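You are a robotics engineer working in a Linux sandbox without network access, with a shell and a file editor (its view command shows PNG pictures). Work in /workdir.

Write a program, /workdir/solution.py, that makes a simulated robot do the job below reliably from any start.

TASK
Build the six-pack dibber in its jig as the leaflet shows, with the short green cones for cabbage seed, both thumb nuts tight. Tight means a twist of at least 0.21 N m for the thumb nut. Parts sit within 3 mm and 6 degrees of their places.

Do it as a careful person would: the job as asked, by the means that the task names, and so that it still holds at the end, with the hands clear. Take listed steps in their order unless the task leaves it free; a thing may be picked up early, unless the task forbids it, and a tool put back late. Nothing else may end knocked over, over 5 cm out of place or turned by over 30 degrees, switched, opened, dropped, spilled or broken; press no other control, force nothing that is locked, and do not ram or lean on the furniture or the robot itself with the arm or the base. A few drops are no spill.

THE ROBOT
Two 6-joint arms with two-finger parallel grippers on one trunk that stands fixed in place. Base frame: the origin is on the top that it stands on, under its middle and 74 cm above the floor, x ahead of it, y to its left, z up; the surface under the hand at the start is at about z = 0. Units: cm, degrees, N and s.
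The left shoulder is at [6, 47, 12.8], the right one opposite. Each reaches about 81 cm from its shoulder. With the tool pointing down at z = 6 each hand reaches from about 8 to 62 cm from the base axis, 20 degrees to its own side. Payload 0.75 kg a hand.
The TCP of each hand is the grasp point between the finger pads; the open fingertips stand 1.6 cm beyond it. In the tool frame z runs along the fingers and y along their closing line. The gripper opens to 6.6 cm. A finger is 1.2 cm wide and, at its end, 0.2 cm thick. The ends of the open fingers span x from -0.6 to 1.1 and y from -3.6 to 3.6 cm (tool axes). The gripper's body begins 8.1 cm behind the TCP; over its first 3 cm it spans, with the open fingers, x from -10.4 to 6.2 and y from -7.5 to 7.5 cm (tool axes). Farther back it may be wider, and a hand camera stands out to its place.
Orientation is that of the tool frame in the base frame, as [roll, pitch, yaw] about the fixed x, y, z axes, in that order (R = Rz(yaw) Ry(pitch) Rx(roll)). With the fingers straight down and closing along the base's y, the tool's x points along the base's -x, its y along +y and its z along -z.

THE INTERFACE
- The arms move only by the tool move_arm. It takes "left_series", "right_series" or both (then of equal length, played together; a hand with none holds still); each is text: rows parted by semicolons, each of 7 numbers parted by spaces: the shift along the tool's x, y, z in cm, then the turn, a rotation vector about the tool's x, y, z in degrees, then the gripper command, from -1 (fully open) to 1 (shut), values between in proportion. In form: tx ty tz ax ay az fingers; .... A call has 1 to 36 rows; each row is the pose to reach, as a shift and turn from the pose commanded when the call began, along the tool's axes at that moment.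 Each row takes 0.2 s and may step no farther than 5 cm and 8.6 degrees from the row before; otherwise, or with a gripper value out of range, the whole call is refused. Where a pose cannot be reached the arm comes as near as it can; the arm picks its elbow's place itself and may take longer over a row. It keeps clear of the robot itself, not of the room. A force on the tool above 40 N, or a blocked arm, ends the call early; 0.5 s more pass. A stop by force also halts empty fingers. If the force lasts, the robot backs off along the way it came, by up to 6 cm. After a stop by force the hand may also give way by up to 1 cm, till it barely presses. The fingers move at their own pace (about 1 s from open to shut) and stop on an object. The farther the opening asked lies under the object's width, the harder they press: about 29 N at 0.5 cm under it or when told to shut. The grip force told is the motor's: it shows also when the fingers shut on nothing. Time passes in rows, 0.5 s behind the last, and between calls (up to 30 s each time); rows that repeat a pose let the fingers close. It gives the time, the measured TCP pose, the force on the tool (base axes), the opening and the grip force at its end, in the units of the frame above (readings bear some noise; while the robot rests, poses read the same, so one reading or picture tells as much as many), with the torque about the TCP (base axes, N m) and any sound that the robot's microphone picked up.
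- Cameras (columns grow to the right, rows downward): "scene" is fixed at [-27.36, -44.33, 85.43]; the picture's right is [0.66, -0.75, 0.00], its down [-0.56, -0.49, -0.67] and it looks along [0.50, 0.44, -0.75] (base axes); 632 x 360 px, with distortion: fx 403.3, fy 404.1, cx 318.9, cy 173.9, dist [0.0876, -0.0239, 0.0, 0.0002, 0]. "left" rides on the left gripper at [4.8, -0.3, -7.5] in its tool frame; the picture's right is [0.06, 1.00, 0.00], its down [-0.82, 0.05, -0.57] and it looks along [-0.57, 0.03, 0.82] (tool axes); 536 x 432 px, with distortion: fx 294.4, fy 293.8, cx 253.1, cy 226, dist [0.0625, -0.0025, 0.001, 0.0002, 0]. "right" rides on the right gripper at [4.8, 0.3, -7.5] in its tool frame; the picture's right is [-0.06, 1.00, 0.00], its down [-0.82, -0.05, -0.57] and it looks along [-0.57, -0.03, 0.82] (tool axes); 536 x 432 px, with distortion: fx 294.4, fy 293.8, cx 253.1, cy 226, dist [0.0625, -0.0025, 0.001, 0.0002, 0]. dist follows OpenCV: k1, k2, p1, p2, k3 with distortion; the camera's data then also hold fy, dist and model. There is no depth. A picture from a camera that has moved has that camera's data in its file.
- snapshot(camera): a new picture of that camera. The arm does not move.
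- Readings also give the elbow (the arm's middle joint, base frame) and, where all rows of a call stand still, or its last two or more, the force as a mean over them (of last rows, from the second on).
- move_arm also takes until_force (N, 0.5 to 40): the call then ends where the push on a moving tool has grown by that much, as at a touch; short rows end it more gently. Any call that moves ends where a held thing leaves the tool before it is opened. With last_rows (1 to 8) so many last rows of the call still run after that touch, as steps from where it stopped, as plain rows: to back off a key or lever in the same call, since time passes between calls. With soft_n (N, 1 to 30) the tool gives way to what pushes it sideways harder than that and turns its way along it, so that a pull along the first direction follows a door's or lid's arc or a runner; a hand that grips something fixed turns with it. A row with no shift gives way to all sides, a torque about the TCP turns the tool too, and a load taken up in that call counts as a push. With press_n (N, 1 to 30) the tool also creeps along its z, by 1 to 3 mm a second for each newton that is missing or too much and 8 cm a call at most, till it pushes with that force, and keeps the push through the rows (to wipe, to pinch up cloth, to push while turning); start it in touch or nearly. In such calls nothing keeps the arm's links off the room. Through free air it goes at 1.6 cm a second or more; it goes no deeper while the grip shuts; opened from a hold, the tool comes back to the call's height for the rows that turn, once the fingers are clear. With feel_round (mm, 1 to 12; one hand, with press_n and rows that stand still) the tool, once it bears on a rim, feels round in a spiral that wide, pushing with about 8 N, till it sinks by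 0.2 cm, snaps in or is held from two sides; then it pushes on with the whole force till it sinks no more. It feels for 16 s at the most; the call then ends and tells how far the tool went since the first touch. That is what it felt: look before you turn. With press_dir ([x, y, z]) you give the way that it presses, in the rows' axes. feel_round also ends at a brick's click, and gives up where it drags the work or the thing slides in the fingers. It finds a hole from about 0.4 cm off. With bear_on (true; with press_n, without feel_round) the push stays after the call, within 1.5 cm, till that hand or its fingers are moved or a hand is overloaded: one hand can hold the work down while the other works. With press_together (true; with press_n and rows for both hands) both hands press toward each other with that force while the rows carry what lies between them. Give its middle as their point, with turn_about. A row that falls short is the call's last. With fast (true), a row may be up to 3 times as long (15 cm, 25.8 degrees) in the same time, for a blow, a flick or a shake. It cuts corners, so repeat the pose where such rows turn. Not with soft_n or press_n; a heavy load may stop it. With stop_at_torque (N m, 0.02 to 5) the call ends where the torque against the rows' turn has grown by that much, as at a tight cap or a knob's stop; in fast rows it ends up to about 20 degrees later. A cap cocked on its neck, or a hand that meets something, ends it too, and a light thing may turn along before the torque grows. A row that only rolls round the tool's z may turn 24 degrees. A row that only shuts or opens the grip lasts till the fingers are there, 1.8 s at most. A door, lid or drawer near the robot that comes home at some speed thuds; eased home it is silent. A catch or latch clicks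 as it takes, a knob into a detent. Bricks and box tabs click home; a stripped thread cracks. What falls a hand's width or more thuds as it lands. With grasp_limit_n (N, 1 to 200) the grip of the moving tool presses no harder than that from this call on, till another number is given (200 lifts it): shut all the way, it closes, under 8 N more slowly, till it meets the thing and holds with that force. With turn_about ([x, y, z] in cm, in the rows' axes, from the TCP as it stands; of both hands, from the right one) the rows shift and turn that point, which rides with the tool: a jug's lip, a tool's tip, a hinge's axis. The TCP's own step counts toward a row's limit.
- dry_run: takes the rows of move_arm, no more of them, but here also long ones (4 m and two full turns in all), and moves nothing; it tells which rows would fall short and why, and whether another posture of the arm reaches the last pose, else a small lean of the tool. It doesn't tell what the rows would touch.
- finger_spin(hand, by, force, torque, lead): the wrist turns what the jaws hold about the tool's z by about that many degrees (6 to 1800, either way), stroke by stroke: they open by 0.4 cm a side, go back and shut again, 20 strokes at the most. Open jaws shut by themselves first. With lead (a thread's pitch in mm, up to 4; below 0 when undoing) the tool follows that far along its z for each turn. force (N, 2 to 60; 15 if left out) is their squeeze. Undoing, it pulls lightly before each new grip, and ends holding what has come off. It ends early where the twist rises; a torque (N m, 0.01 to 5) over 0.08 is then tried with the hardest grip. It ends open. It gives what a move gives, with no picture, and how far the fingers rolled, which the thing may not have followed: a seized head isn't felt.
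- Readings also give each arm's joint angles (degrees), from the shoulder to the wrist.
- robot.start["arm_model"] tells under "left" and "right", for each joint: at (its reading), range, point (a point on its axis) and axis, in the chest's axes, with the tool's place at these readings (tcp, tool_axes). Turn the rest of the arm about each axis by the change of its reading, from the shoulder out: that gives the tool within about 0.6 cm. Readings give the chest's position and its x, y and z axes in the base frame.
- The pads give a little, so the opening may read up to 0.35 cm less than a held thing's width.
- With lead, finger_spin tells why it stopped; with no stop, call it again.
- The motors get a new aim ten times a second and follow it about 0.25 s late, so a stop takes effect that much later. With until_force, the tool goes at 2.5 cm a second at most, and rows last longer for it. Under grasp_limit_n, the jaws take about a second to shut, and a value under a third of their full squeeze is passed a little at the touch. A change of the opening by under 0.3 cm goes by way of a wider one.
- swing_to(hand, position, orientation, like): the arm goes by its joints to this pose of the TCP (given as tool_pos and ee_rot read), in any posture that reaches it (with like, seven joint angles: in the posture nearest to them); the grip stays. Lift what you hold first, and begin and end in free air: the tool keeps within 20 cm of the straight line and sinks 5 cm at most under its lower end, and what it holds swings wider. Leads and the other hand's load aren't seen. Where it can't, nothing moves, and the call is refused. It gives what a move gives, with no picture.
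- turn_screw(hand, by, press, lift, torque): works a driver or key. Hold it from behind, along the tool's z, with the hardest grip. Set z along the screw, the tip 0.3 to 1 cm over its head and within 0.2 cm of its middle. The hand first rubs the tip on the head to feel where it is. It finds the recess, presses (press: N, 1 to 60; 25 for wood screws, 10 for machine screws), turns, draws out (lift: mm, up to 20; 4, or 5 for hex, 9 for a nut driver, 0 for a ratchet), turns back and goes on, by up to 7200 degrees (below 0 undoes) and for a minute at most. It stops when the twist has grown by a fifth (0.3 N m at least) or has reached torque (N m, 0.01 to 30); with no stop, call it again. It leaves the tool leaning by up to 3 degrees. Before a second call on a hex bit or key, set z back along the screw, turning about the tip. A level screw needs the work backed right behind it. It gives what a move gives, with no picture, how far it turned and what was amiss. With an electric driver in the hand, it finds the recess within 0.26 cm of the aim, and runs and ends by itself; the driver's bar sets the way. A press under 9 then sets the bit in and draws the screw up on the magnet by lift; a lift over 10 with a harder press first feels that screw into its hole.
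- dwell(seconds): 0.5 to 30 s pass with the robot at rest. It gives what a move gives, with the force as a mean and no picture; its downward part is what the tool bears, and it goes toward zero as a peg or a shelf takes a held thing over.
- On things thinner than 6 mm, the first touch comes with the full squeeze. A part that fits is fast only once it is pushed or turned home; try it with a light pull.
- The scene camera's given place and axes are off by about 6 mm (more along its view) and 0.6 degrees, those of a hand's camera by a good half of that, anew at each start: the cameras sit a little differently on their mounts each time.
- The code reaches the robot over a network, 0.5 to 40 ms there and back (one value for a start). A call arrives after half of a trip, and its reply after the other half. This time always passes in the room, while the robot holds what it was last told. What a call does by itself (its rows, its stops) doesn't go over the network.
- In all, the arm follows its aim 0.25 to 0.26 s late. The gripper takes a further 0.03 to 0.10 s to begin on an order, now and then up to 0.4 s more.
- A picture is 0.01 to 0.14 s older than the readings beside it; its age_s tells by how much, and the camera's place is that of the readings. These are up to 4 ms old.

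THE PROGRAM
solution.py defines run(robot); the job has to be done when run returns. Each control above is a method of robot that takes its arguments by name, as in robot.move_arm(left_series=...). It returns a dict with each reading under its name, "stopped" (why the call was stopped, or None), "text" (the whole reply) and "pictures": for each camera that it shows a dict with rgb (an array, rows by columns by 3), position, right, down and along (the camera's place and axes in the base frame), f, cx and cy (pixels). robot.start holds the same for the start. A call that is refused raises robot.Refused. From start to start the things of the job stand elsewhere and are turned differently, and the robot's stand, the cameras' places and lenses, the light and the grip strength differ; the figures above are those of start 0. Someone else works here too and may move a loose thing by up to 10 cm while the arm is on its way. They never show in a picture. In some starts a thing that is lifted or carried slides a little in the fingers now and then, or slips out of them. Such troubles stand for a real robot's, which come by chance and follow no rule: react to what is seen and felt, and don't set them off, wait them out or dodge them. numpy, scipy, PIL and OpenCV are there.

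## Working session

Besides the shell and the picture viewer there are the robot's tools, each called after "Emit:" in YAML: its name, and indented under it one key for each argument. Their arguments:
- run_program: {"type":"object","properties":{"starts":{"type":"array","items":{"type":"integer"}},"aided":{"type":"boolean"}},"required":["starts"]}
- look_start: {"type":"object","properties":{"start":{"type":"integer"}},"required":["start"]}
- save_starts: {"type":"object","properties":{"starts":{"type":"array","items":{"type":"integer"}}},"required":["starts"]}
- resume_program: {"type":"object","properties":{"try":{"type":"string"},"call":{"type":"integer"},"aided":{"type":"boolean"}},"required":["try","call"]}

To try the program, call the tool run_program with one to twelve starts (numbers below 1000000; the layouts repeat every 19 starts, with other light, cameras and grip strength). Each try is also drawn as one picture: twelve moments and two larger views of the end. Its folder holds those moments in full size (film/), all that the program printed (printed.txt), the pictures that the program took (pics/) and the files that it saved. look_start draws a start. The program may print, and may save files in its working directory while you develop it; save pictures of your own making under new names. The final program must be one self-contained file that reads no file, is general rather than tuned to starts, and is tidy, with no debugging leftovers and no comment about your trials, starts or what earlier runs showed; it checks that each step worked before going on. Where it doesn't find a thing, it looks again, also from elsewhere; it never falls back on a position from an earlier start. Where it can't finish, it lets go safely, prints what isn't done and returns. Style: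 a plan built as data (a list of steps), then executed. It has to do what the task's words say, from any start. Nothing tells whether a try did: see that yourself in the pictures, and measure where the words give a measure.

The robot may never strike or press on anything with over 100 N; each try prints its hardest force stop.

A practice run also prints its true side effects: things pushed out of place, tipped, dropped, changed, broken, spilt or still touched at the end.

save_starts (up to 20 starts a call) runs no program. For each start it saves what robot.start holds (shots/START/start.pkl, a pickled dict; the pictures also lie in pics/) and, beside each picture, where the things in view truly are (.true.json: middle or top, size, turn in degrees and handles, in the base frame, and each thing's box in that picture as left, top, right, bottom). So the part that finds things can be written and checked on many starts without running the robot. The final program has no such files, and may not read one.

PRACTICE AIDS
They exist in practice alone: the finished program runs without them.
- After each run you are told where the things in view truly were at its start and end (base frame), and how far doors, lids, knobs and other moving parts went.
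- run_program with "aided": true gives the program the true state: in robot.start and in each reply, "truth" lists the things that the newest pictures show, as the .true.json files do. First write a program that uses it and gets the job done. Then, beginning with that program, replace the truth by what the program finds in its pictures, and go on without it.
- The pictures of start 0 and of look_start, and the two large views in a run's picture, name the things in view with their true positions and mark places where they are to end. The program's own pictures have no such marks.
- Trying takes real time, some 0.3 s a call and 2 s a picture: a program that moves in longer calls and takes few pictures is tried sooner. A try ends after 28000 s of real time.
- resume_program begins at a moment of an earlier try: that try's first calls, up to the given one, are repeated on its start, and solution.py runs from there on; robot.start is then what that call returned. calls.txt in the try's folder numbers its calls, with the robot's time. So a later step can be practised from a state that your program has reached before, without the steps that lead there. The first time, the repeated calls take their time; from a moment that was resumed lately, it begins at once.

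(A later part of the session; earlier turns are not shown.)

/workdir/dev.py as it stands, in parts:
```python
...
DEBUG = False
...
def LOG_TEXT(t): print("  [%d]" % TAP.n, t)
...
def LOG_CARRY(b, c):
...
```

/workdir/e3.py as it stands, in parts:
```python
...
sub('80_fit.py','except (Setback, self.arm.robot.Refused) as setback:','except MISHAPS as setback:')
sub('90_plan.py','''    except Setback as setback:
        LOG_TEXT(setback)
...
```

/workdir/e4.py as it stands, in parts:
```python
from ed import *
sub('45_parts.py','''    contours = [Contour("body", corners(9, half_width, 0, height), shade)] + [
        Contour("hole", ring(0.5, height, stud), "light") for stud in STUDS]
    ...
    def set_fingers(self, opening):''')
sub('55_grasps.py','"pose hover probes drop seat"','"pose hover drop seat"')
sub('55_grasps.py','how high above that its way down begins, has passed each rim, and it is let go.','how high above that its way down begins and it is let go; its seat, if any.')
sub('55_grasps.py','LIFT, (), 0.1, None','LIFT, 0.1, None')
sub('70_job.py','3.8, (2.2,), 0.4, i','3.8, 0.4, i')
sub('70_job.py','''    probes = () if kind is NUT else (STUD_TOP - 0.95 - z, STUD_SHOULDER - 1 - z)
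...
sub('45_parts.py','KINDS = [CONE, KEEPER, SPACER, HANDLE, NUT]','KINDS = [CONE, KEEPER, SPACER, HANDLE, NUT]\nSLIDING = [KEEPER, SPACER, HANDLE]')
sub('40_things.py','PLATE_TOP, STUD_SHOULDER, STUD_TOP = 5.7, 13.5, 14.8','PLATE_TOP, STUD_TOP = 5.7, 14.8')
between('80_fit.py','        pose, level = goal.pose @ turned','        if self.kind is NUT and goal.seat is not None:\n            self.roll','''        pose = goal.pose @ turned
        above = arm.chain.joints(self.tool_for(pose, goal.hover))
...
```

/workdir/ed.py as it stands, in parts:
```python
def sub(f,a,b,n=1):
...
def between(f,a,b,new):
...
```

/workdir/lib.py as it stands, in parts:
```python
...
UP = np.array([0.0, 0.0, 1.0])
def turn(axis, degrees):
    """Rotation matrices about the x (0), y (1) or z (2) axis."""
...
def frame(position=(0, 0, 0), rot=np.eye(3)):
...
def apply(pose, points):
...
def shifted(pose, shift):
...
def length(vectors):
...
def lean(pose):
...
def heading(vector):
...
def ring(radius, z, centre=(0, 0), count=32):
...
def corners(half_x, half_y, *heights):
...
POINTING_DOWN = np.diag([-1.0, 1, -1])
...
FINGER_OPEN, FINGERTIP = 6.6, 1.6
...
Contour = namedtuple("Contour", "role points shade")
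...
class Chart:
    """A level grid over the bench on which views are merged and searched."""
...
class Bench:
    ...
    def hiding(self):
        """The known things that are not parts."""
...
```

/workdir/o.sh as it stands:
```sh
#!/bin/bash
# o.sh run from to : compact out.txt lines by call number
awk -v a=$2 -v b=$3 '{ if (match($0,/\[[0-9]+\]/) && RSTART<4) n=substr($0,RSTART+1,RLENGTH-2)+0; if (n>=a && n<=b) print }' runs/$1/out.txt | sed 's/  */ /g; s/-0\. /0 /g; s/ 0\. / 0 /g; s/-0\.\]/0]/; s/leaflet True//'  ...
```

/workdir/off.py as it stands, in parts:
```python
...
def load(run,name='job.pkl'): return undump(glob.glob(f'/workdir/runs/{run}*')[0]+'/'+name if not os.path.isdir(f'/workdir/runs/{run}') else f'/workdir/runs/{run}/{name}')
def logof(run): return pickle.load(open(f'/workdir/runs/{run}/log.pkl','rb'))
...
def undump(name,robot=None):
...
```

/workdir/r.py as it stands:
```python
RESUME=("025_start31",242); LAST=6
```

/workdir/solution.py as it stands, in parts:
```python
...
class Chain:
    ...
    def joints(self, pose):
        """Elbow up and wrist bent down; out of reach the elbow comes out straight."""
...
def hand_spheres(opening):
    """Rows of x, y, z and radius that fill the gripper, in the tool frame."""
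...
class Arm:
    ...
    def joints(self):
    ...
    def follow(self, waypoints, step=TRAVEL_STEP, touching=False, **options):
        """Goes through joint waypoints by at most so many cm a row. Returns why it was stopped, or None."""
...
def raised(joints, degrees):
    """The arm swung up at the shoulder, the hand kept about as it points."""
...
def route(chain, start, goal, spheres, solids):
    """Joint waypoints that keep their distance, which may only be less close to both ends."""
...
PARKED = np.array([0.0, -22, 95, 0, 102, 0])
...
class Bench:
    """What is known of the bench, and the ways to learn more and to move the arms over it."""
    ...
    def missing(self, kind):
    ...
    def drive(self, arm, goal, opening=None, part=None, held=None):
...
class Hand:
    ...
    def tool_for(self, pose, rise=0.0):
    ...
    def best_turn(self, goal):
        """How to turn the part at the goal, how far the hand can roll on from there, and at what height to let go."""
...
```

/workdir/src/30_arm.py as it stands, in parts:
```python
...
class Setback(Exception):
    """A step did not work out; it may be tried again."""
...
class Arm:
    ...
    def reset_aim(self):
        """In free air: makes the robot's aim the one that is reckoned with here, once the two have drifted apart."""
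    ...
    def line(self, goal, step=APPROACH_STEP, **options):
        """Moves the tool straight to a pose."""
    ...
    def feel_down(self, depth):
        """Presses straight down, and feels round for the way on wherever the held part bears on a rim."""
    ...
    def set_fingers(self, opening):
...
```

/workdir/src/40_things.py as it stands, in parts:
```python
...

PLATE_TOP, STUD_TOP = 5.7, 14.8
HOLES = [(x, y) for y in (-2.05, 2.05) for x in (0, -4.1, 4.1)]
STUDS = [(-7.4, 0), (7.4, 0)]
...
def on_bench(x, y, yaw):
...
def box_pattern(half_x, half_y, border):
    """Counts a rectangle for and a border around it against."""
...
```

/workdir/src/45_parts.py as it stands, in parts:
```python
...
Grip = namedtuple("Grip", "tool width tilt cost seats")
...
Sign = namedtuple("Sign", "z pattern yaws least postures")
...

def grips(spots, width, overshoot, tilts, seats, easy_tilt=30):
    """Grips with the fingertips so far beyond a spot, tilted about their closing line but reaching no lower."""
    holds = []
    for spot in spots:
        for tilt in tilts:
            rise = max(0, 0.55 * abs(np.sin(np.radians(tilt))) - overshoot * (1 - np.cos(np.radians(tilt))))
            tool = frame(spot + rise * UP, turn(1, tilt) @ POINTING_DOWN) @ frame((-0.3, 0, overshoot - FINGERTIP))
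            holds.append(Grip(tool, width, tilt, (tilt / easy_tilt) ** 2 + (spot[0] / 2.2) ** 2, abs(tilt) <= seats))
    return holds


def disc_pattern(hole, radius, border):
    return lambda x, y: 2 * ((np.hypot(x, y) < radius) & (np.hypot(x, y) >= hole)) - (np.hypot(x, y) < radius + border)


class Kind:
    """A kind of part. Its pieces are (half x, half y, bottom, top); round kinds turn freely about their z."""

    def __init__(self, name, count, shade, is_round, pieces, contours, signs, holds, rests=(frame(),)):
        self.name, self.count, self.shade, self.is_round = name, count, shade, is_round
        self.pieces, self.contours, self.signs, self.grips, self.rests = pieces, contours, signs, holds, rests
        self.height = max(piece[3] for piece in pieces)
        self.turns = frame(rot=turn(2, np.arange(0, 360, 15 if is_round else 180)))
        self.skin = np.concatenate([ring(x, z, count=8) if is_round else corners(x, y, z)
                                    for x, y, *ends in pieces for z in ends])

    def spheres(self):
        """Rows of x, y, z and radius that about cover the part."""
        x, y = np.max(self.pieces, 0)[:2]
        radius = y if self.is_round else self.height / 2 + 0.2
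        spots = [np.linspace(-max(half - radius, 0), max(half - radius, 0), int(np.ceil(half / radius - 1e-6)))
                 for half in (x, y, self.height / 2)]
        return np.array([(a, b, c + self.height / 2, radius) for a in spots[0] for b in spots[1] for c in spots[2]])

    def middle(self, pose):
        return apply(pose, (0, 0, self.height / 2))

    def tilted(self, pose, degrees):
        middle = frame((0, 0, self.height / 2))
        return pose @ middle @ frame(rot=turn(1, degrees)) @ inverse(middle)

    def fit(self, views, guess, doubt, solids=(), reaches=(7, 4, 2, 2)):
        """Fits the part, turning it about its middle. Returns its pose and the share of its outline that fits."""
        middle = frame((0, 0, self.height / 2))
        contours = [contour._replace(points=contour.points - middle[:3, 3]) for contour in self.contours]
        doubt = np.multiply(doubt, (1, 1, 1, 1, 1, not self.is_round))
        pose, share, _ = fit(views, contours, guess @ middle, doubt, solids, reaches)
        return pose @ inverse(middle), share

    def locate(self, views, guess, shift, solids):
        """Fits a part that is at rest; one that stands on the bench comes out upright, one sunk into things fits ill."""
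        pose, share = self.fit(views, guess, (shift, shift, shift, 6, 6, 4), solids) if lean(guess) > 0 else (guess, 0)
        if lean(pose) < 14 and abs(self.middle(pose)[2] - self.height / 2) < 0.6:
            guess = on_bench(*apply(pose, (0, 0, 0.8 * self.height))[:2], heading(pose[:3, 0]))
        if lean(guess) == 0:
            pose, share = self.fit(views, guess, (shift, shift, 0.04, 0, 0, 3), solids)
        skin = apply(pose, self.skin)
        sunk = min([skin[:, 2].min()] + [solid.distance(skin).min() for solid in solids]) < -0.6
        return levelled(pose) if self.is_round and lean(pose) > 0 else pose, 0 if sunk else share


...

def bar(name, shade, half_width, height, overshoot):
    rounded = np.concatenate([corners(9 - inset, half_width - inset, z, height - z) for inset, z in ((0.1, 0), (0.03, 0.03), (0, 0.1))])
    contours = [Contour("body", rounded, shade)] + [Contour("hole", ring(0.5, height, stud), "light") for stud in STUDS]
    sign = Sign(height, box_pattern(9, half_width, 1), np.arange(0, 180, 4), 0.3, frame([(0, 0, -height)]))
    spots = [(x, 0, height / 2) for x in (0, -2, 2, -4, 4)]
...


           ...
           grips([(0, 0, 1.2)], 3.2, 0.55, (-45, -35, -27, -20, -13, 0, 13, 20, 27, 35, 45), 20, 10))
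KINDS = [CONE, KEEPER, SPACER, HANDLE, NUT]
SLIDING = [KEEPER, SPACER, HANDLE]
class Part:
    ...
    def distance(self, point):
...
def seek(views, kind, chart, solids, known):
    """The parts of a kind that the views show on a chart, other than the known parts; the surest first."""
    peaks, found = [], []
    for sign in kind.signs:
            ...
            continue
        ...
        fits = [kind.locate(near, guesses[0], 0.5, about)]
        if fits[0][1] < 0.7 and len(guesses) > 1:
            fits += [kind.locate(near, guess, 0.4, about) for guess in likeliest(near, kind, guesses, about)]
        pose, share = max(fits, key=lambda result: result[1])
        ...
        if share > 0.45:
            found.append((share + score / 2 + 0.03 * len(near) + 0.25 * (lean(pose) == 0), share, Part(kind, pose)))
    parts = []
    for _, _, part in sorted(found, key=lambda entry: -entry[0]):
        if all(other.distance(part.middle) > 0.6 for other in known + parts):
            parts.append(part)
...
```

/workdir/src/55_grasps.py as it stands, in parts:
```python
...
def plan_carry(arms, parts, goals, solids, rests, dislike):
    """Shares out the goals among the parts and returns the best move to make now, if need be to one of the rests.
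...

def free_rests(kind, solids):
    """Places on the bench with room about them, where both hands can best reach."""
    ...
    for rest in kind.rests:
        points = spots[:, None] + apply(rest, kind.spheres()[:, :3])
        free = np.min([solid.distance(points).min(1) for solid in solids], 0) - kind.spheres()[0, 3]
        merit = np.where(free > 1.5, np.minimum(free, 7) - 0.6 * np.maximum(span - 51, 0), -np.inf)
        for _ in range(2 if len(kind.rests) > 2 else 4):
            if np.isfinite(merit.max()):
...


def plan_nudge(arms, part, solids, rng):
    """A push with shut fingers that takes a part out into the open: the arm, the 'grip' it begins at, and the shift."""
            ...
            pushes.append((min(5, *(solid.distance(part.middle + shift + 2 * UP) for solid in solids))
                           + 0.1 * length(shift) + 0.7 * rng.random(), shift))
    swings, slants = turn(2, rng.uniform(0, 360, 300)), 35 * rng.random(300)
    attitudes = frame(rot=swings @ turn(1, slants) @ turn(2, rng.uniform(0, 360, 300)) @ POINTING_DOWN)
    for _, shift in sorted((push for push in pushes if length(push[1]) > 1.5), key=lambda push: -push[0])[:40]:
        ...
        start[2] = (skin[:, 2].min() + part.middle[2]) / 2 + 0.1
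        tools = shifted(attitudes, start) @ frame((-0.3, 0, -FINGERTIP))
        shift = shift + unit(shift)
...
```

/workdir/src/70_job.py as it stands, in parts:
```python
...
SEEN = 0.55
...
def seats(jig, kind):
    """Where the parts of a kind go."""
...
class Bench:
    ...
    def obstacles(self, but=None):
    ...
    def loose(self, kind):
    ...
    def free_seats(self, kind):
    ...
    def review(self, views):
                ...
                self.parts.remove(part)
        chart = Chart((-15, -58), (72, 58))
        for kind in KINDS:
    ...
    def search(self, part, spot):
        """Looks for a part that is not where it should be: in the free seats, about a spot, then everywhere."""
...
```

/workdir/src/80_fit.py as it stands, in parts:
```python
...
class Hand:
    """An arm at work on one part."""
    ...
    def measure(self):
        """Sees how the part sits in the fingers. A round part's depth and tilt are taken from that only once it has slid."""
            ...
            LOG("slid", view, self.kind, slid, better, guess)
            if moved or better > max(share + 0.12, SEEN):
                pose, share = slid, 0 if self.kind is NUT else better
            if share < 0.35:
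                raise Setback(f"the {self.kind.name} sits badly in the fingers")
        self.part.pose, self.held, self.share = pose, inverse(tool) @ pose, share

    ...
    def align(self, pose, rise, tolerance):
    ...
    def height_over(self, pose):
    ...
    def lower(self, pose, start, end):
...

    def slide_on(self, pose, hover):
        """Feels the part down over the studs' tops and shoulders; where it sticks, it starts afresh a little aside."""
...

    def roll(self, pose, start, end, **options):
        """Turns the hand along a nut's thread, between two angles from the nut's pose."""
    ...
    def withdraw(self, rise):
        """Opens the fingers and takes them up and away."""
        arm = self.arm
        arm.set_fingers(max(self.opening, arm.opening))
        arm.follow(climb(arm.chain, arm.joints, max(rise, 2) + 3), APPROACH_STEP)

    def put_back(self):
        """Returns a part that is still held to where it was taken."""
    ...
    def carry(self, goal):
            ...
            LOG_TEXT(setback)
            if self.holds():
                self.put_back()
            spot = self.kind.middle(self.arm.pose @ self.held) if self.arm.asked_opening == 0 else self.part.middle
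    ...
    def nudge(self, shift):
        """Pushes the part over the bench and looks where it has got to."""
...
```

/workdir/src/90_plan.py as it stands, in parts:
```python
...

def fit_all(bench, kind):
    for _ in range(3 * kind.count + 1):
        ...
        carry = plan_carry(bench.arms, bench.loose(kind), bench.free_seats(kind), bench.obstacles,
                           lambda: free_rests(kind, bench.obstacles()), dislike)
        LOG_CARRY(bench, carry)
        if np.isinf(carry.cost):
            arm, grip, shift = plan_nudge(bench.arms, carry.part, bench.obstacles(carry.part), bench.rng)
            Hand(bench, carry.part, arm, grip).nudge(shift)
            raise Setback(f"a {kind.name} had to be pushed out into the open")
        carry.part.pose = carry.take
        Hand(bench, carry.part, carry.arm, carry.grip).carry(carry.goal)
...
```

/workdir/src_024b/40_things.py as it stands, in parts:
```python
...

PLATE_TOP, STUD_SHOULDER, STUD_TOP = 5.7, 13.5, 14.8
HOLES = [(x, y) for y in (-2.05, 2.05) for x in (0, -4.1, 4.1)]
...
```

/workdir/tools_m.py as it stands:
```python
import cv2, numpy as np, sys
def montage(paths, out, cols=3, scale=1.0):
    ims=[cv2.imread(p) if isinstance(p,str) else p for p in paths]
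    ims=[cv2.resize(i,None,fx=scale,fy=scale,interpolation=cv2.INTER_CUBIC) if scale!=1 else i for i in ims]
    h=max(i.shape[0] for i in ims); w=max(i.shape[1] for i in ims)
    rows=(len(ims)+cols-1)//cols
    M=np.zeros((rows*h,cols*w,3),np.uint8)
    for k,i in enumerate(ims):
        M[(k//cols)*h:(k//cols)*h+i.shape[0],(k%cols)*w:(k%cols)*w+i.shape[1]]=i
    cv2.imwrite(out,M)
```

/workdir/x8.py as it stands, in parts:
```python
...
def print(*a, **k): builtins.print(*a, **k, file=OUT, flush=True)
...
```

View /workdir/v.png

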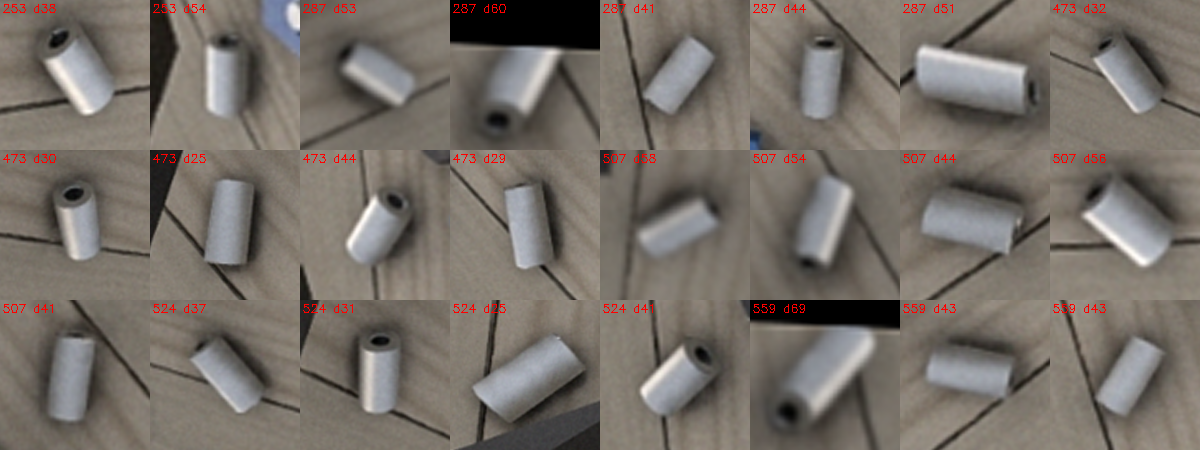

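```bash
cd /workdir && cp -r src src_027
cat > e5.py <<'E'
from ed import *
# ---- parts
between('45_parts.py','def grips(','def disc_pattern','''def grips(spots, width, overshoot, tilts, seats=(1, 0), easy_tilt=30):
    """Grips with the fingertips so far beyond a spot, tilted about their closing line but reaching no lower.

    Those with a tilt in the range of seats will do for fitting the part.
    """
    holds = []
    for spot in spots:
        for tilt in tilts:
            rise = max(0, 0.55 * abs(np.sin(np.radians(tilt))) - overshoot * (1 - np.cos(np.radians(tilt))))
            tool = frame(spot + rise * UP, turn(1, tilt) @ POINTING_DOWN) @ frame((-0.3, 0, overshoot - FINGERTIP))
            holds.append(Grip(tool, width, tilt, (tilt / easy_tilt) ** 2 + (spot[0] / 2.2) ** 2, seats[0] <= tilt <= seats[1]))
    return holds


''')
between('45_parts.py','class Kind:','    def spheres(self)','''class Kind:
    """A kind of part. Its pieces are (half x, half y, bottom, top); round kinds turn freely about their z.

    Rests are poses in which it stays on the bench; from a tipping it falls into one of them.
    A tube is the same from both ends, and shows by its sides when it lies.
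    """

    def __init__(self, name, count, shade, is_round, pieces, contours, signs, holds, rests=(frame(),), tippings=(), tube=None):
        self.name, self.count, self.shade, self.is_round = name, count, shade, is_round
        self.pieces, self.contours, self.signs, self.grips, self.tube = pieces, contours, signs, holds, tube
        self.height = max(piece[3] for piece in pieces)
        self.turns = frame(rot=turn(2, np.arange(0, 360, 15 if is_round else 180)))
        if tube:
            self.turns = np.r_[self.turns, self.tilted(self.turns, 180)]
        self.skin = np.concatenate([ring(x, z, count=8) if is_round else corners(x * part, y, z)
                                    for x, y, *ends in pieces for z in ends for part in ((1,) if is_round else (1, 0.6, 0.2))])
        self.rests, self.tippings = ([shifted(pose, -apply(pose, self.skin)[:, 2].min() * UP - self.middle(pose) * (1, 1, 0))
                                      for pose in poses] for poses in (rests, tippings))

''')
sub('45_parts.py','''        contours = [contour._replace(points=contour.points - middle[:3, 3]) for contour in self.contours]
''','''        contours = self.tube if self.tube and lean(guess) > 45 else self.contours
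        contours = [contour._replace(points=contour.points - middle[:3, 3]) for contour in contours]
''')
between('45_parts.py','    def locate(self','        skin = apply(pose, self.skin)','''    def locate(self, views, guess, shift, solids):
        """Fits a part that is at rest; one that stands on the bench comes out upright, one sunk into things fits ill."""
        pose, share = self.fit(views, guess, (shift, shift, shift, 6, 6, 4), solids) if lean(guess) > 0 else (guess, 0)
        if lean(pose) < 14 and abs(self.middle(pose)[2] - self.height / 2) < 0.6 or lean(guess) == 0:
            upright = self.fit(views, on_bench(*apply(pose, (0, 0, 0.8 * self.height))[:2], heading(pose[:3, 0])),
                               (shift, shift, 0.04, 0, 0, 3), solids)
            if self.is_round or upright[1] > share - 0.15:
                pose, share = upright
''')
between('45_parts.py','def bar(','KINDS = [','''def attitudes(yaws, pitches=(0,), rolls=(0,)):
    return frame(rot=np.array([turn(2, yaw) @ turn(1, pitch) @ turn(0, roll) for yaw in yaws for pitch in pitches for roll in rolls]))


def bar(name, shade, half_width, height, overshoot):
    rounded = np.concatenate([corners(9 - inset, half_width - inset, z, height - z) for inset, z in ((0.1, 0), (0.03, 0.03), (0, 0.1))])
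    contours = [Contour("body", rounded, shade)] + [Contour("hole", ring(0.5, height, stud), "light") for stud in STUDS]
    postures = attitudes([0], (0, -7, 7, -15, 15, -25, 25), (0, -15, 15, -40, 40, -65, 65, -90, 90)) @ frame(-height * UP)
    signs = [Sign(z, box_pattern(9, half_width, 1), np.arange(0, 180, 4), 0.3, postures) for z in (height, 4, 6.5, 9)]
    holds = grips([(x, 0, height / 2) for x in (0, -2, 2, -4, 4)], 2 * half_width, overshoot, np.arange(-45, 46, 5), (-35, 35))
    edgewise = [grip._replace(tool=frame(height / 2 * UP, turn(0, roll)) @ grip.tool, cost=grip.cost + 3) for roll in (-90, 90)
                for grip in grips([(x, 0, half_width - 0.4) for x in (0, -3, 3)], height, 0.6, np.arange(-30, 31, 15))]
    return Kind(name, 1, shade, False, [(9, half_width, 0, height)], contours, signs, holds + edgewise,
                attitudes((0, 90)), attitudes((0, 45, 90, 135), rolls=(-39, 39)))


FALLEN_CONE = np.concatenate([attitudes(range(0, 360, 15), (0, 20, 38, 51, 64, 76, 90, 110, 180)) @ frame(-z * UP) for z in (3.5, 2.7)])
CONE = Kind("short cone", 6, "green", True, [(1.05, 1.05, 3, 4), (0.7, 0.7, 1.5, 3), (0.3, 0.3, 0.4, 1.5)],
            [Contour("body", np.r_[ring(1.05, 3), ring(1.05, 4)], "green"),
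             Contour("body", np.r_[ring(0.7, 3), ring(0.7, 1.7), ring(0.08, 0)], "green")],
            [Sign(z, disc_pattern(0, 1.0, 0), [0], 0.55, FALLEN_CONE) for z in (3.5, 2.3, 1.1, 6.6)],
            grips([(0, 0, 3.5)], 2.1, 0.6, np.arange(-75, 76, 5), (-75, 75))
            + [grip._replace(cost=grip.cost + 2) for grip in grips([(0, 0, 3.5)], 2.1, 0.27, np.arange(-105, 106, 15), (-75, 75))]
            + grips([(0, 0, 1.9)], 1.4, 0.18, (-120, -105, -90, -75, 75, 90, 105, 120))
            + grips([(0, 0, 2.15)], 1.4, 0.4, (-165, -150, -135, 135, 150, 165)),
            attitudes(range(0, 360, 45), [76]), attitudes(range(0, 360, 45), [115]))
KEEPER = bar("keeper plate", "blue", 2.8, 1.2, 0.35)
HANDLE = bar("handle", "brown", 1.2, 2.0, 0.6)
SPACER = Kind("spacer", 2, "grey", True, [(1, 1, 0, 4)],
              [Contour("face", ring(1, 4), "light"), Contour("hole", ring(0.48, 4), "light")],
              [Sign(4, disc_pattern(0.45, 1, 0.5), [0], 0.3, frame([-4 * UP])),
               Sign(1.6, box_pattern(1.8, 0.7, 0.8), np.arange(0, 180, 15), 0.4, frame([(-2, 0, -0.6)], turn(1, 90)))],
              grips([(0, 0, 3)], 2.0, 0.9, np.arange(-60, 61, 5), (-25, 50))
              + grips([(0, 0, 2.7)], 2.0, 0.35, (-90, -75, -60, -50, -40, 40, 50, 60, 75, 90)),
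              [frame(), *attitudes(range(0, 180, 45), [90])], tube=[Contour("body", np.r_[ring(1, 0), ring(1, 4)], "light")])
NUT = Kind("thumb nut", 2, "black", True, [(1.6, 1.6, 0, 1.8)],
           [Contour("body", np.r_[ring(1.56, 0.65), ring(1.53, 1.75)], "dark"), Contour("hole", ring(0.39, 1.8), "light")],
           [Sign(1.3, disc_pattern(0, 1.5, 1.2), [0], 0.3, frame([-1.3 * UP]))],
           grips([(0, 0, 1.2)], 3.2, 0.55, (-45, -35, -27, -20, -13, 0, 13, 20, 27, 35, 45), (-20, 20), 10))
''')
sub('45_parts.py','''        if fits[0][1] < 0.7 and len(guesses) > 1:
''','''        if fits[0][1] < (0.7 if kind.is_round else 0.88) and len(guesses) > 1:
''')
# ---- grasps
between('55_grasps.py','def free_rests(','        points = spots','''def free_rests(kind, poses, solids):
    """Places on the bench for a part in such poses, with room about them and where both hands can best reach."""
    spots = np.array([(x, y, 1) for x in range(14, 53, 2) for y in range(-30, 31, 2)], float)
    span = np.hypot(spots[:, 0] - 6, abs(spots[:, 1]) + 47)
    rests = []
    for rest in poses:
''')
sub('55_grasps.py','range(2 if len(kind.rests) > 2 else 4)','range(2 if lean(rest) else 4)')
sub('55_grasps.py','''                           + 0.1 * length(shift) + 0.7 * rng.random(), shift))''','''                           + 0.1 * length(shift) - 0.1 * length(part.middle + shift - (30, 0, 0)) + 0.7 * rng.random(), shift))''')
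sub('55_grasps.py','attitudes = frame(rot=swings','hands = frame(rot=swings')
sub('55_grasps.py','shifted(attitudes, start)','shifted(hands, start)')
sub('70_job.py','Chart((-15, -58), (72, 58))','Chart((-24, -58), (72, 58))')
# ---- hand
sub('80_fit.py','''            if moved or better > max(share + 0.12, SEEN):
                pose, share = slid, 0 if self.kind is NUT else better
            if share < 0.35:
                raise Setback(f"the {self.kind.name} sits badly in the fingers")
''','''            if moved or better > max(share + 0.12, 0.72 if self.kind is NUT else SEEN):
                pose, share = slid, 0 if self.kind is NUT else better
            if share < 0.35 and self.grip.seats:
                raise Setback(f"the {self.kind.name} sits badly in the fingers")
        if share < SEEN and not self.grip.seats:
            pose = guess
''')
between('80_fit.py','    def slide_on(','    def roll(self','''    def on_studs(self):
        """Whether the held part is down past the threads, from where pulling it off would lift the plate."""
        middle = self.kind.middle(self.arm.pose @ self.held)
        return self.kind in SLIDING and middle[2] - self.kind.height / 2 < STUD_SHOULDER - 0.7 and any(
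            length((middle - goal.pose[:3, 3])[:2]) < 1 for goal in seats(self.bench.jig, self.kind))

    def slide_on(self, pose, hover):
        """Feels the part down over the studs' tops and shoulders; if it sticks there, it starts afresh a little aside."""
        for attempt in range(12):
            before = self.height_over(pose)
            self.arm.feel_down(max(before, 1))
            if not (self.kind.is_round and self.holds()):
                self.measure()
            LOG_TEXT("felt %.2f -> %.2f" % (before, self.height_over(pose)))
            stuck = self.height_over(pose) > before - 0.4
            if self.height_over(pose) < 0.6 or stuck and self.on_studs():
                return
            if stuck:
                self.arm.line(shifted(self.arm.pose, (hover + 0.5 - self.height_over(pose)) * UP))
                self.arm.reset_aim()
                self.measure()
                self.align(pose @ frame(0.06 * np.sqrt(attempt) * turn(2, 137.5 * attempt)[:, 0]), hover, 0.07)
        raise Setback(f"the {self.kind.name} does not go onto the studs")

''')
sub('80_fit.py','''            if self.holds():
                self.put_back()''','''            if self.holds() and not self.on_studs():
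                self.put_back()''')
sub('80_fit.py','''        arm.set_fingers(max(self.opening, arm.opening))
''','''        arm.set_fingers(max(self.opening, arm.opening))
        if abs(arm.pose[2, 1]) > 0.5:
            arm.line(arm.pose @ frame(-2.5 * UP))
''')
sub('80_fit.py','"""Opens the fingers and takes them up and away."""','"""Opens the fingers and takes them up and away; with one under the part, they first draw back."""')
sub('40_things.py','PLATE_TOP, STUD_TOP = 5.7, 14.8','PLATE_TOP, STUD_SHOULDER, STUD_TOP = 5.7, 13.5, 14.8')
# ---- plan
sub('90_plan.py','def fit_all(bench, kind):','''def work_free(bench, part):
    """Tips over or pushes a part that no grip takes to its place, and looks where it has got to."""
    tippings = free_rests(part.kind, part.kind.tippings, bench.obstacles(part))
    carry = tippings and plan_carry(bench.arms, [part], tippings, bench.obstacles, list, 0)
    if carry and np.isfinite(carry.cost):
        LOG_CARRY(bench, carry)
        part.pose = carry.take
        Hand(bench, part, carry.arm, carry.grip).carry(carry.goal)
        bench.search(part, part.middle)
    else:
        arm, grip, shift = plan_nudge(bench.arms, part, bench.obstacles(part), bench.rng)
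        Hand(bench, part, arm, grip).nudge(shift)


def fit_all(bench, kind):''')
sub('90_plan.py','free_rests(kind, bench.obstacles())','free_rests(kind, kind.rests, bench.obstacles())')
between('90_plan.py','            arm, grip, shift = plan_nudge(bench.arms, carry.part','        carry.part.pose = carry.take','''            work_free(bench, carry.part)
            raise Setback(f"a {kind.name} had to be tipped over or pushed out into the open")
''')
E
python3 e5.py && cat > t61.py <<'E'
from off import *
import time
print(CONE.rests[0][:3,3], CONE.tippings[0][:3,3], HANDLE.tippings[0][:3,3], SPACER.rests[1][:3,3], KEEPER.rests[1][:3,3])
b,_=undump('runs/025_start41/b201.pkl')
def plan(b,p):
    t=time.time(); k=p.kind
    c=plan_carry(b.arms,[p],b.free_seats(k),b.obstacles,lambda:free_rests(k,k.rests,b.obstacles()),0)
    if np.isinf(c.cost):
        tp=free_rests(k,k.tippings,b.obstacles(p))
        if tp: c=plan_carry(b.arms,[p],tp,b.obstacles,list,0)
    print(k.name,p.middle,int(lean(p.pose)),'->',round(c.cost,1),c.arm.name,c.grip.tilt,c.grip.width,c.goal.seat,c.goal.pose[:3,3],int(lean(c.goal.pose)),'%.1fs'%(time.time()-t))
for p in b.loose(CONE): plan(b,p)
rng=np.random.default_rng(1)
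for k,base in ((CONE,frame((0,0,4),turn(1,180))),(SPACER,frame((-2,0,1),turn(1,90))),(HANDLE,frame((0,1,1.2),turn(0,90))),(KEEPER,frame((0,0,2.6),turn(0,60)))):
    for i in range(6):
        while 1:
            pose=on_bench(rng.uniform(5,55),rng.uniform(-35,35),rng.uniform(0,360))@base; p=Part(k,pose)
            if min(s.distance(apply(pose,k.skin)).min() for s in b.obstacles())>2: break
        b.parts.append(p); plan(b,p); b.parts.remove(p)
E
python3 t61.py
```

```text
[-1.94  0.    0.32] [-1.81  0.    2.64] [ 0.   -0.63  0.76] [-2.  0.  1.] [0. 0. 0.]
short cone [ 3.29 29.86  1.95] 179 -> 16.9 left 120 1.4 None [26.   -3.81  2.64] 115 9.0s
short cone [30.59 31.53  2.  ] 180 -> 16.9 left 120 1.4 None [26.   -3.81  2.64] 115 8.9s
short cone [ 52.43 -13.17   2.  ] 180 -> 17.0 right 120 1.4 None [26.   -0.19  2.64] 115 9.2s
short cone [46.39 -6.36  2.  ] 180 -> inf left -75 2.1 None [24.19  0.    2.64] 115 9.1s
short cone [21.49 20.19  2.  ] 180 -> 17.6 left 120 1.4 None [26.   -3.81  2.64] 115 9.6s
short cone [ 27.67 -25.62   2.  ] 180 -> 18.0 right 120 1.4 None [26.   -0.19  2.64] 115 9.9s
short cone [53.08 15.74  2.  ] 180 -> 17.8 left 120 1.4 None [26.   -3.81  2.64] 115 9.8s
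spacer [ 18.84 -23.75   1.  ] 90 -> 10.3 right -50 2.0 None [ 26. -14.   0.] 0 8.3s
spacer [ 44.35 -21.59   1.  ] 90 -> 10.4 right -50 2.0 None [ 26. -14.   0.] 0 7.6s
spacer [48.06 26.36  1.  ] 90 -> inf left -60 2.0 0 [ 14.93 -12.33   7.9 ] 0 7.7s
spacer [ 53.18 -24.46   1.  ] 90 -> inf left -60 2.0 0 [ 14.93 -12.33   7.9 ] 0 7.8s
spacer [49.74 -5.41  1.  ] 90 -> inf left -60 2.0 0 [ 14.93 -12.33   7.9 ] 0 8.9s
spacer [46.34 26.99  1.  ] 90 -> 6.2 left 40 2.0 None [26. 10.  0.] 0 7.5s
handle [ 46.56 -30.61   1.2 ] 90 -> 4.9 right 15 2.0 None [ 52.44 -12.44   0.76] 39 0.8s
handle [48.37  9.25  1.2 ] 90 -> inf left -45 2.4 None [52.   -0.63  0.76] 39 1.0s
handle [ 54.81 -17.97   1.2 ] 90 -> 7.9 right 30 2.0 None [ 51.56 -12.44   0.76] 39 0.9s
handle [53.58 19.23  1.2 ] 90 -> 14.2 left 15 2.0 None [34.   28.63  0.76] 39 0.9s
handle [53.25 -6.89  1.2 ] 90 -> inf left -45 2.4 None [52.   -0.63  0.76] 39 1.0s
handle [ 47.35 -26.29   1.2 ] 90 -> 5.7 right 30 2.0 None [ 52.44 -12.44   0.76] 39 0.9s
keeper plate [30.19 33.13  2.9 ] 59 -> 3.6 left 0 1.2 None [34.   30.38  1.76] 39 1.4s
keeper plate [ 50.74 -33.65   2.9 ] 59 -> 5.1 right -15 1.2 None [ 52.27 -12.27   1.76] 39 1.4s
keeper plate [ 54.53 -16.95   2.9 ] 59 -> inf left -45 5.6 None [52.   -4.38  1.76] 39 1.5s
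keeper plate [52.25 21.    2.9 ] 59 -> inf left -45 5.6 None [52.   -4.38  1.76] 39 1.5s
keeper plate [47.32 30.2   2.9 ] 59 -> 3.2 left 0 1.2 None [34.   30.38  1.76] 39 1.4s
keeper plate [53.6  18.01  2.9 ] 59 -> inf left -45 5.6 None [52.   -4.38  1.76] 39 1.5s
```

```bash
cd /workdir && sed -i 's/(-165, -150, -135, 135, 150, 165)),/(-165, -150, -135, 135, 150, 165), easy_tilt=70),/' src/45_parts.py && cat > t62.py <<'E'
from off import *
import time
b,S=load(sys.argv[1]); k=KINDS[int(sys.argv[2])]
if os.environ.get('D'): DEBUG=True
for s in S:
    if s[0]!='review' or not int(sys.argv[3])<=s[3]<=int(sys.argv[4]): continue
    t=time.time(); known=[Part(KINDS[i],p) for i,p,seat in s[2] if KINDS[i] is not k or seat is not None]
    solids=b.hiding()+[x for i,p,seat in s[2] if seat is not None for x in Part(KINDS[i],p).solids()]
    f=seek(s[1],k,Chart((-24,-58),(72,58)),solids,known)
    print(sys.argv[1],s[3],len(s[1]),[(p.middle.round(1).tolist(),int(lean(p.pose)),int(heading(p.pose[:3,2] if k.is_round else p.pose[:3,0]))) for p in f],'%.0fs'%(time.time()-t))
E
D=1 python3 t62.py 025_start29 2 253 287; python3 t62.py 025_start29 2 470 560; for s in 26 28 30 36 39 40; do python3 t62.py 025_start$s 2 0 120 & done; wait; nproc
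```

```text
025_start29 253 5 [([46.6, -13.4, 1.9], 0, 0), ([7.1, -14.1, 1.4], 64, 40)] 1s
025_start29 287 21 [([46.6, -13.4, 1.9], 0, 0), ([7.0, -14.1, 1.3], 63, 41)] 2s
025_start29 473 5 [([7.1, -13.9, 0.9], 88, 40)] 1s
025_start29 507 21 [([46.6, -13.4, 1.9], 0, 0), ([7.1, -14.0, 0.9], 88, 40)] 2s
025_start29 524 5 [([7.2, -14.0, 0.9], 89, 40)] 1s
025_start29 559 21 [([46.6, -13.4, 2.0], 0, 0), ([7.2, -14.0, 0.9], 89, 40)] 2s
025_start40 70 30 [([11.7, -21.4, 1.9], 0, 0), ([28.1, -28.6, 1.9], 0, 0)] 23s
025_start26 69 30 [([46.8, -27.8, 2.0], 0, 0), ([59.9, -30.3, 1.9], 0, 0)] 25s
025_start28 70 30 [([48.4, -1.3, 1.9], 0, 0), ([40.3, -31.9, 1.9], 0, 0)] 26s
025_start39 69 30 [([17.3, -2.3, 2.0], 0, 0), ([12.4, -15.3, 2.0], 0, 0)] 26s
025_start36 70 30 [([30.6, -25.3, 1.9], 0, 0), ([54.6, -20.4, 1.9], 0, 0)] 26s
025_start30 71 30 [([42.6, -7.6, 1.9], 0, 0), ([13.9, -17.9, 2.0], 0, 0)] 26s
2
```

```bash
cd /workdir && W=150 ./o.sh 025_start29 235 400 | grep -v "down\|plate 0\|plate 1" | head -40; D=1 python3 t62.py 025_start29 1 300 400
```

```text
 [239] move_arm: stopped in row 19 (right hand): the held thing left the tool; the commanded pose is now the measured one []
 [239] stopped in row 19 (right hand): the held thing left the tool; the commanded pose is now the measured one
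 placed 0.1 [-0.01 0.05 0 0.11 -1.27 0.7 ]
 stuck 0.12 [ 0.07 0.31 5.26 -1.79 2.71 0.37]
 [253] parts  block [38.85 17.04] [('spacer', 46.6, -13.4, 1.9, 0), ('handle', 44.6, -29.0, 0.9, 0), ('thumb ', 13.1, -9.2, 0.9, 0), ('thumb ', 27.1, 
 [287] parts  block [38.85 17.04] [('spacer', 46.6, -13.4, 1.9, 0), ('handle', 44.6, -29.0, 0.9, 0), ('thumb ', 13.1, -9.2, 0.9, 0), ('thumb ', 27.1, 
Setback in 'lay the keeper plate on the cones': stopped in row 19 (right hand): the held thing left the tool; the commanded pose is now the measured o
[287] keeper plate [21.36 -9.63 0.8 ] 0 right tilt 10 cost 0.6 seat 0 
 before 0.65 [-0.01 -0.09 0 0. 0 0.57]
 before 0.65 [-0.01 0.11 0 0. 0 -0.71]
 held 0.71 [ 0.15 0.03 0 0 0 -1.15]
 held 0.72 [ 0.01 0 0 0 0 -0.01]
 held 0.49 [-0.59 -0.13 0 0 0 -0.08]
 slid 1.0 [ 0.11 -0.12 -0.04 0.51 3.15 0.78]
 held 1.0 [-0.09 0 0 0 0 -0.02]
 held 1.0 [0 0 0 0 0 0]
 held 1.0 [ 0.09 0 0. 0 0 0 ]
 held 0.98 [-0.12 0 0 0. 0 -0.08]
 held 0.9 [ 0.04 0 0 0 0 0.02]
 held 0.96 [-0.02 0 0 0 0. -0.03]
 held 0.98 [ 0.06 0 0 0. 0 -0.01]
 held 0.94 [-0.08 0 0. 0 0 -0.07]
 held 0.93 [ 0.02 0 0 0 0 0.01]
 held 0.96 [ 0.16 0 0. 0 0 0.02]
 slid 0.98 [ 0.1 0 0.03 0.03 -0.04 0 ]
 held 0.95 [-0.01 0 0 0 0 0 ]
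 held 0.94 [-0.17 0 0 0. 0 -0.05]
 slid 0.98 [ 0.01 0 0 0.03 0.84 -0.08]
 held 1.0 [ 0 0 0 0 0 0.01]
 held 0.96 [-0.15 0 0 0 0 -0.05]
 slid 0.96 [0 0 0. -0.19 0.71 -0.04]
 held 0.87 [ 0.01 0 0 0. 0 0.01]
 held 0.91 [-0.22 0 0 0 0. -0.05]
 slid 0.96 [ 0 0 0 0.12 1.01 -0.09]
 held 0.88 [ 0.01 0 0 0 0 -0.02]
 held 0.96 [-0.14 0 0 0 0 -0.03]
 slid 0.96 [0 0 0. -0.11 0.62 -0.05]
 held 0.88 [ 0 0 0 0 0 0]
 held 0.91 [-0.19 0 0 0 0 -0.01]
 slid 0.96 [ 0.01 0 0. -0.06 0.83 -0.03]
```

```bash
cd /workdir && sed -i "s/if os.environ.get('D'): DEBUG=True/import off\nif os.environ.get('D'): off.DEBUG=True/" t62.py; grep "keeper plate \[" runs/025_start29/out.txt | cut -c1-90; D=1 python3 t62.py 025_start29 1 287 430 | cut -c1-160; python3 - <<'E'
from off import *
L=logof('025_start29')
for n in (252,286,365,385,420):
    print(n,[(t['name'],t['centre'],t['yaw'],t.get('tilt')) for t in L[n-1][2].get('truth') or [] if 'keeper' in t['name'] or 'spacer' in t['name']])
E
```

```text
[226] keeper plate [ 23.28 -34.4    0.58] 0 right tilt 5 cost 0.2 seat 0 
[287] keeper plate [21.36 -9.63  0.8 ] 0 right tilt 10 cost 0.6 seat 0 
[507] keeper plate [21.56 -9.73  0.85] 0 right tilt 0 cost 0.1 seat 0 
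[559] keeper plate [21.7  -9.87  0.9 ] 0 right tilt 0 cost 0.9 seat 0 
[612] keeper plate [21.64 -9.81  0.91] 0 right tilt 5 cost 1.5 seat 0 
[665] keeper plate [21.69 -9.86  0.92] 0 right tilt 0 cost 1.0 seat 0 
[887] keeper plate [ 22.14 -10.14   0.91] 0 right tilt 15 cost 1.6 seat 0 
keeper plate 0.81 [21.25 -9.5   1.2 ] 8 0.89 [21.31 -9.55  1.3 ] 4.0
keeper plate 0.59 [21.25 -9.5   4.  ] 8 0.59 [21.34 -9.55  1.11] 0.0
keeper plate 0.52 [22.75 -8.5   4.  ] 8 0.66 [21.25 -9.55  1.64] 12.0
keeper plate 0.49 [ 19.75 -10.5    4.  ] 8 0.36 [ 19.81 -10.79   1.16] 0.0
keeper plate 0.42 [23.75 -7.    4.  ] 8 0.53 [22.79 -8.24  1.85] 14.0
keeper plate 0.39 [20.5 -9.5  6.5] 8 0.59 [21.34 -9.55  1.09] 0.0
keeper plate 0.37 [22.  -8.   6.5] 8 0.57 [21.41 -9.34  1.13] 0.0
keeper plate 0.36 [ 19.  -10.5   6.5] 8 0.45 [21.39 -9.98  3.54] 135.0
keeper plate 0.32 [ 17.5 -11.5   6.5] 8 0.31 [ 18.37 -12.     1.06] 0.0
025_start29 287 21 [([21.3, -9.5, 1.3], 3, 39)] 12s
252 [('keeper plate', [21.1, -9.6, 1.3], -141.0, 176), ('spacer', [46.4, -13.5, 2.0], -68.0, 0), ('spacer', [6.9, -13.9, 0.9], -49.0, 90)]
286 [('keeper plate', [21.1, -9.6, 1.3], -141.0, 176), ('spacer', [46.4, -13.5, 2.0], -68.0, 0), ('spacer', [6.9, -13.9, 0.9], -49.0, 90)]
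365 [('keeper plate', [35.0, -10.2, 14.1], 91.0, 179), ('spacer', [46.4, -13.5, 2.0], -68.0, 0), ('spacer', [6.9, -13.9, 0.9], -49.0, 90)]
385 [('keeper plate', [35.0, -10.4, 14.5], 90.0, 180), ('spacer', [46.4, -13.5, 2.0], -68.0, 0), ('spacer', [6.9, -13.9, 0.9], -49.0, 90)]
420 [('keeper plate', [35.0, -10.4, 14.6], 90.0, 179), ('spacer', [46.4, -13.5, 2.0], -68.0, 0), ('spacer', [6.9, -13.9, 0.9], -49.0, 90)]
```

```bash
cd /workdir && python3 - <<'E'
from ed import *
sub('45_parts.py','''        pose, share = self.fit(views, guess, (shift, shift, shift, 6, 6, 4), solids) if lean(guess) > 0 else (guess, 0)
''','''        doubt = (shift, shift, shift, 6, 0 if self.tube else 6, 4)
        pose, share = self.fit(views, guess, doubt, solids) if lean(guess) > 0 else (guess, 0)
''')
sub('45_parts.py','''share, Part(kind, pose)))
''','''share, Part(kind, pose)))
        if share > 0.88 and kind.count == 1:
            break
''')
E
python3 t62.py 025_start29 2 253 287; python3 t62.py 025_start29 1 253 300; python3 t62.py 025_start29 3 0 100
cat > x10.py <<'E'
_put = Hand.put; DROPS = {}; WANT = {"short cone": 2, "keeper plate": 1, "spacer": 1, "handle": 2, "thumb nut": 1}
def xput(self, goal):
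    global RNG
    name, arm = self.kind.name, self.arm
    if not DROPS: RNG = np.random.default_rng(int(abs(self.bench.jig[:2, 3].sum()) * 1e4))
    if goal.seat is None or DROPS.get(name, 0) >= WANT[name]: return _put(self, goal)
    DROPS[name] = DROPS.get(name, 0) + 1
    above = arm.chain.joints(self.tool_for(goal.pose @ self.best_turn(goal)[0], goal.hover))
    for other in self.bench.arms:
        if other is not arm and abs(other.joints - PARKED).max() > 12: self.bench.drive(other, PARKED)
    load = self.kind.spheres()
    knots = [arm.joints] + route(arm.chain, arm.joints, raised(above, 3), np.r_[hand_spheres(arm.opening), np.c_[apply(self.held, load[:, :3]), load[:, 3]]], self.bench.obstacles(self.part))
    path = np.vstack([np.linspace(a, b, int(abs(b - a).max() / 2) + 2) for a, b in zip(knots, knots[1:])])
    arm.follow(path[:int(len(path) * RNG.uniform(0.15, 1))][::-3][::-1])
    arm.set_fingers(arm.opening + 1); arm.set_fingers(0)
    print("DROPPED", name, arm.pose[:3, 3])
    raise Setback("dropped on purpose")
Hand.put = xput
_search = Bench.search
def xsearch(self, part, spot):
    k = part.kind; _search(self, part, spot); T = {}
    for n, _, o in TAP.log[-40:]:
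        if n == "snapshot" or o.get("truth"):
            for t in o.get("truth") or []:
                if t["name"].endswith(k.name.split()[-1]) and t["name"] not in ("dibber plate", "long cone"): T[tuple(np.round(t["centre"]))] = (t["centre"], t.get("tilt"))
    near = sorted(T.values(), key=lambda t: length(np.array(t[0]) - spot))
    print("SEARCHED", k.name, "truth", [t for t in near if 5 < (t[1] or 0) or abs(t[0][2] - k.height / 2) > 0.3 and t[0][2] != 4.7][:3] or near[:1], "found", [(p.middle.round(1).tolist(), int(lean(p.pose))) for p in self.loose(k) if lean(p.pose) > 0 or k.count < 6], "missing", [m.name for m in KINDS if self.missing(m)])
Bench.search = xsearch
E
echo 'RESUME=None; LAST=7' > r.py; ./build.sh dev.py r.py x8.py x10.py; python3 -c "import ast;ast.parse(open('solution.py').read())"
```

```text
025_start29 253 5 [([46.6, -13.4, 1.9], 0, 0), ([6.5, -14.6, 1.1], 90, 41)] 1s
025_start29 287 21 [([46.6, -13.4, 1.9], 0, 0), ([7.2, -13.9, 0.9], 90, 41)] 2s
025_start29 253 5 [([21.3, -9.5, 1.3], 3, 39)] 3s
025_start29 287 21 [([21.3, -9.5, 1.3], 3, 39)] 6s
025_start29 70 30 [([44.6, -29.0, 1.0], 0, 81)] 6s
```

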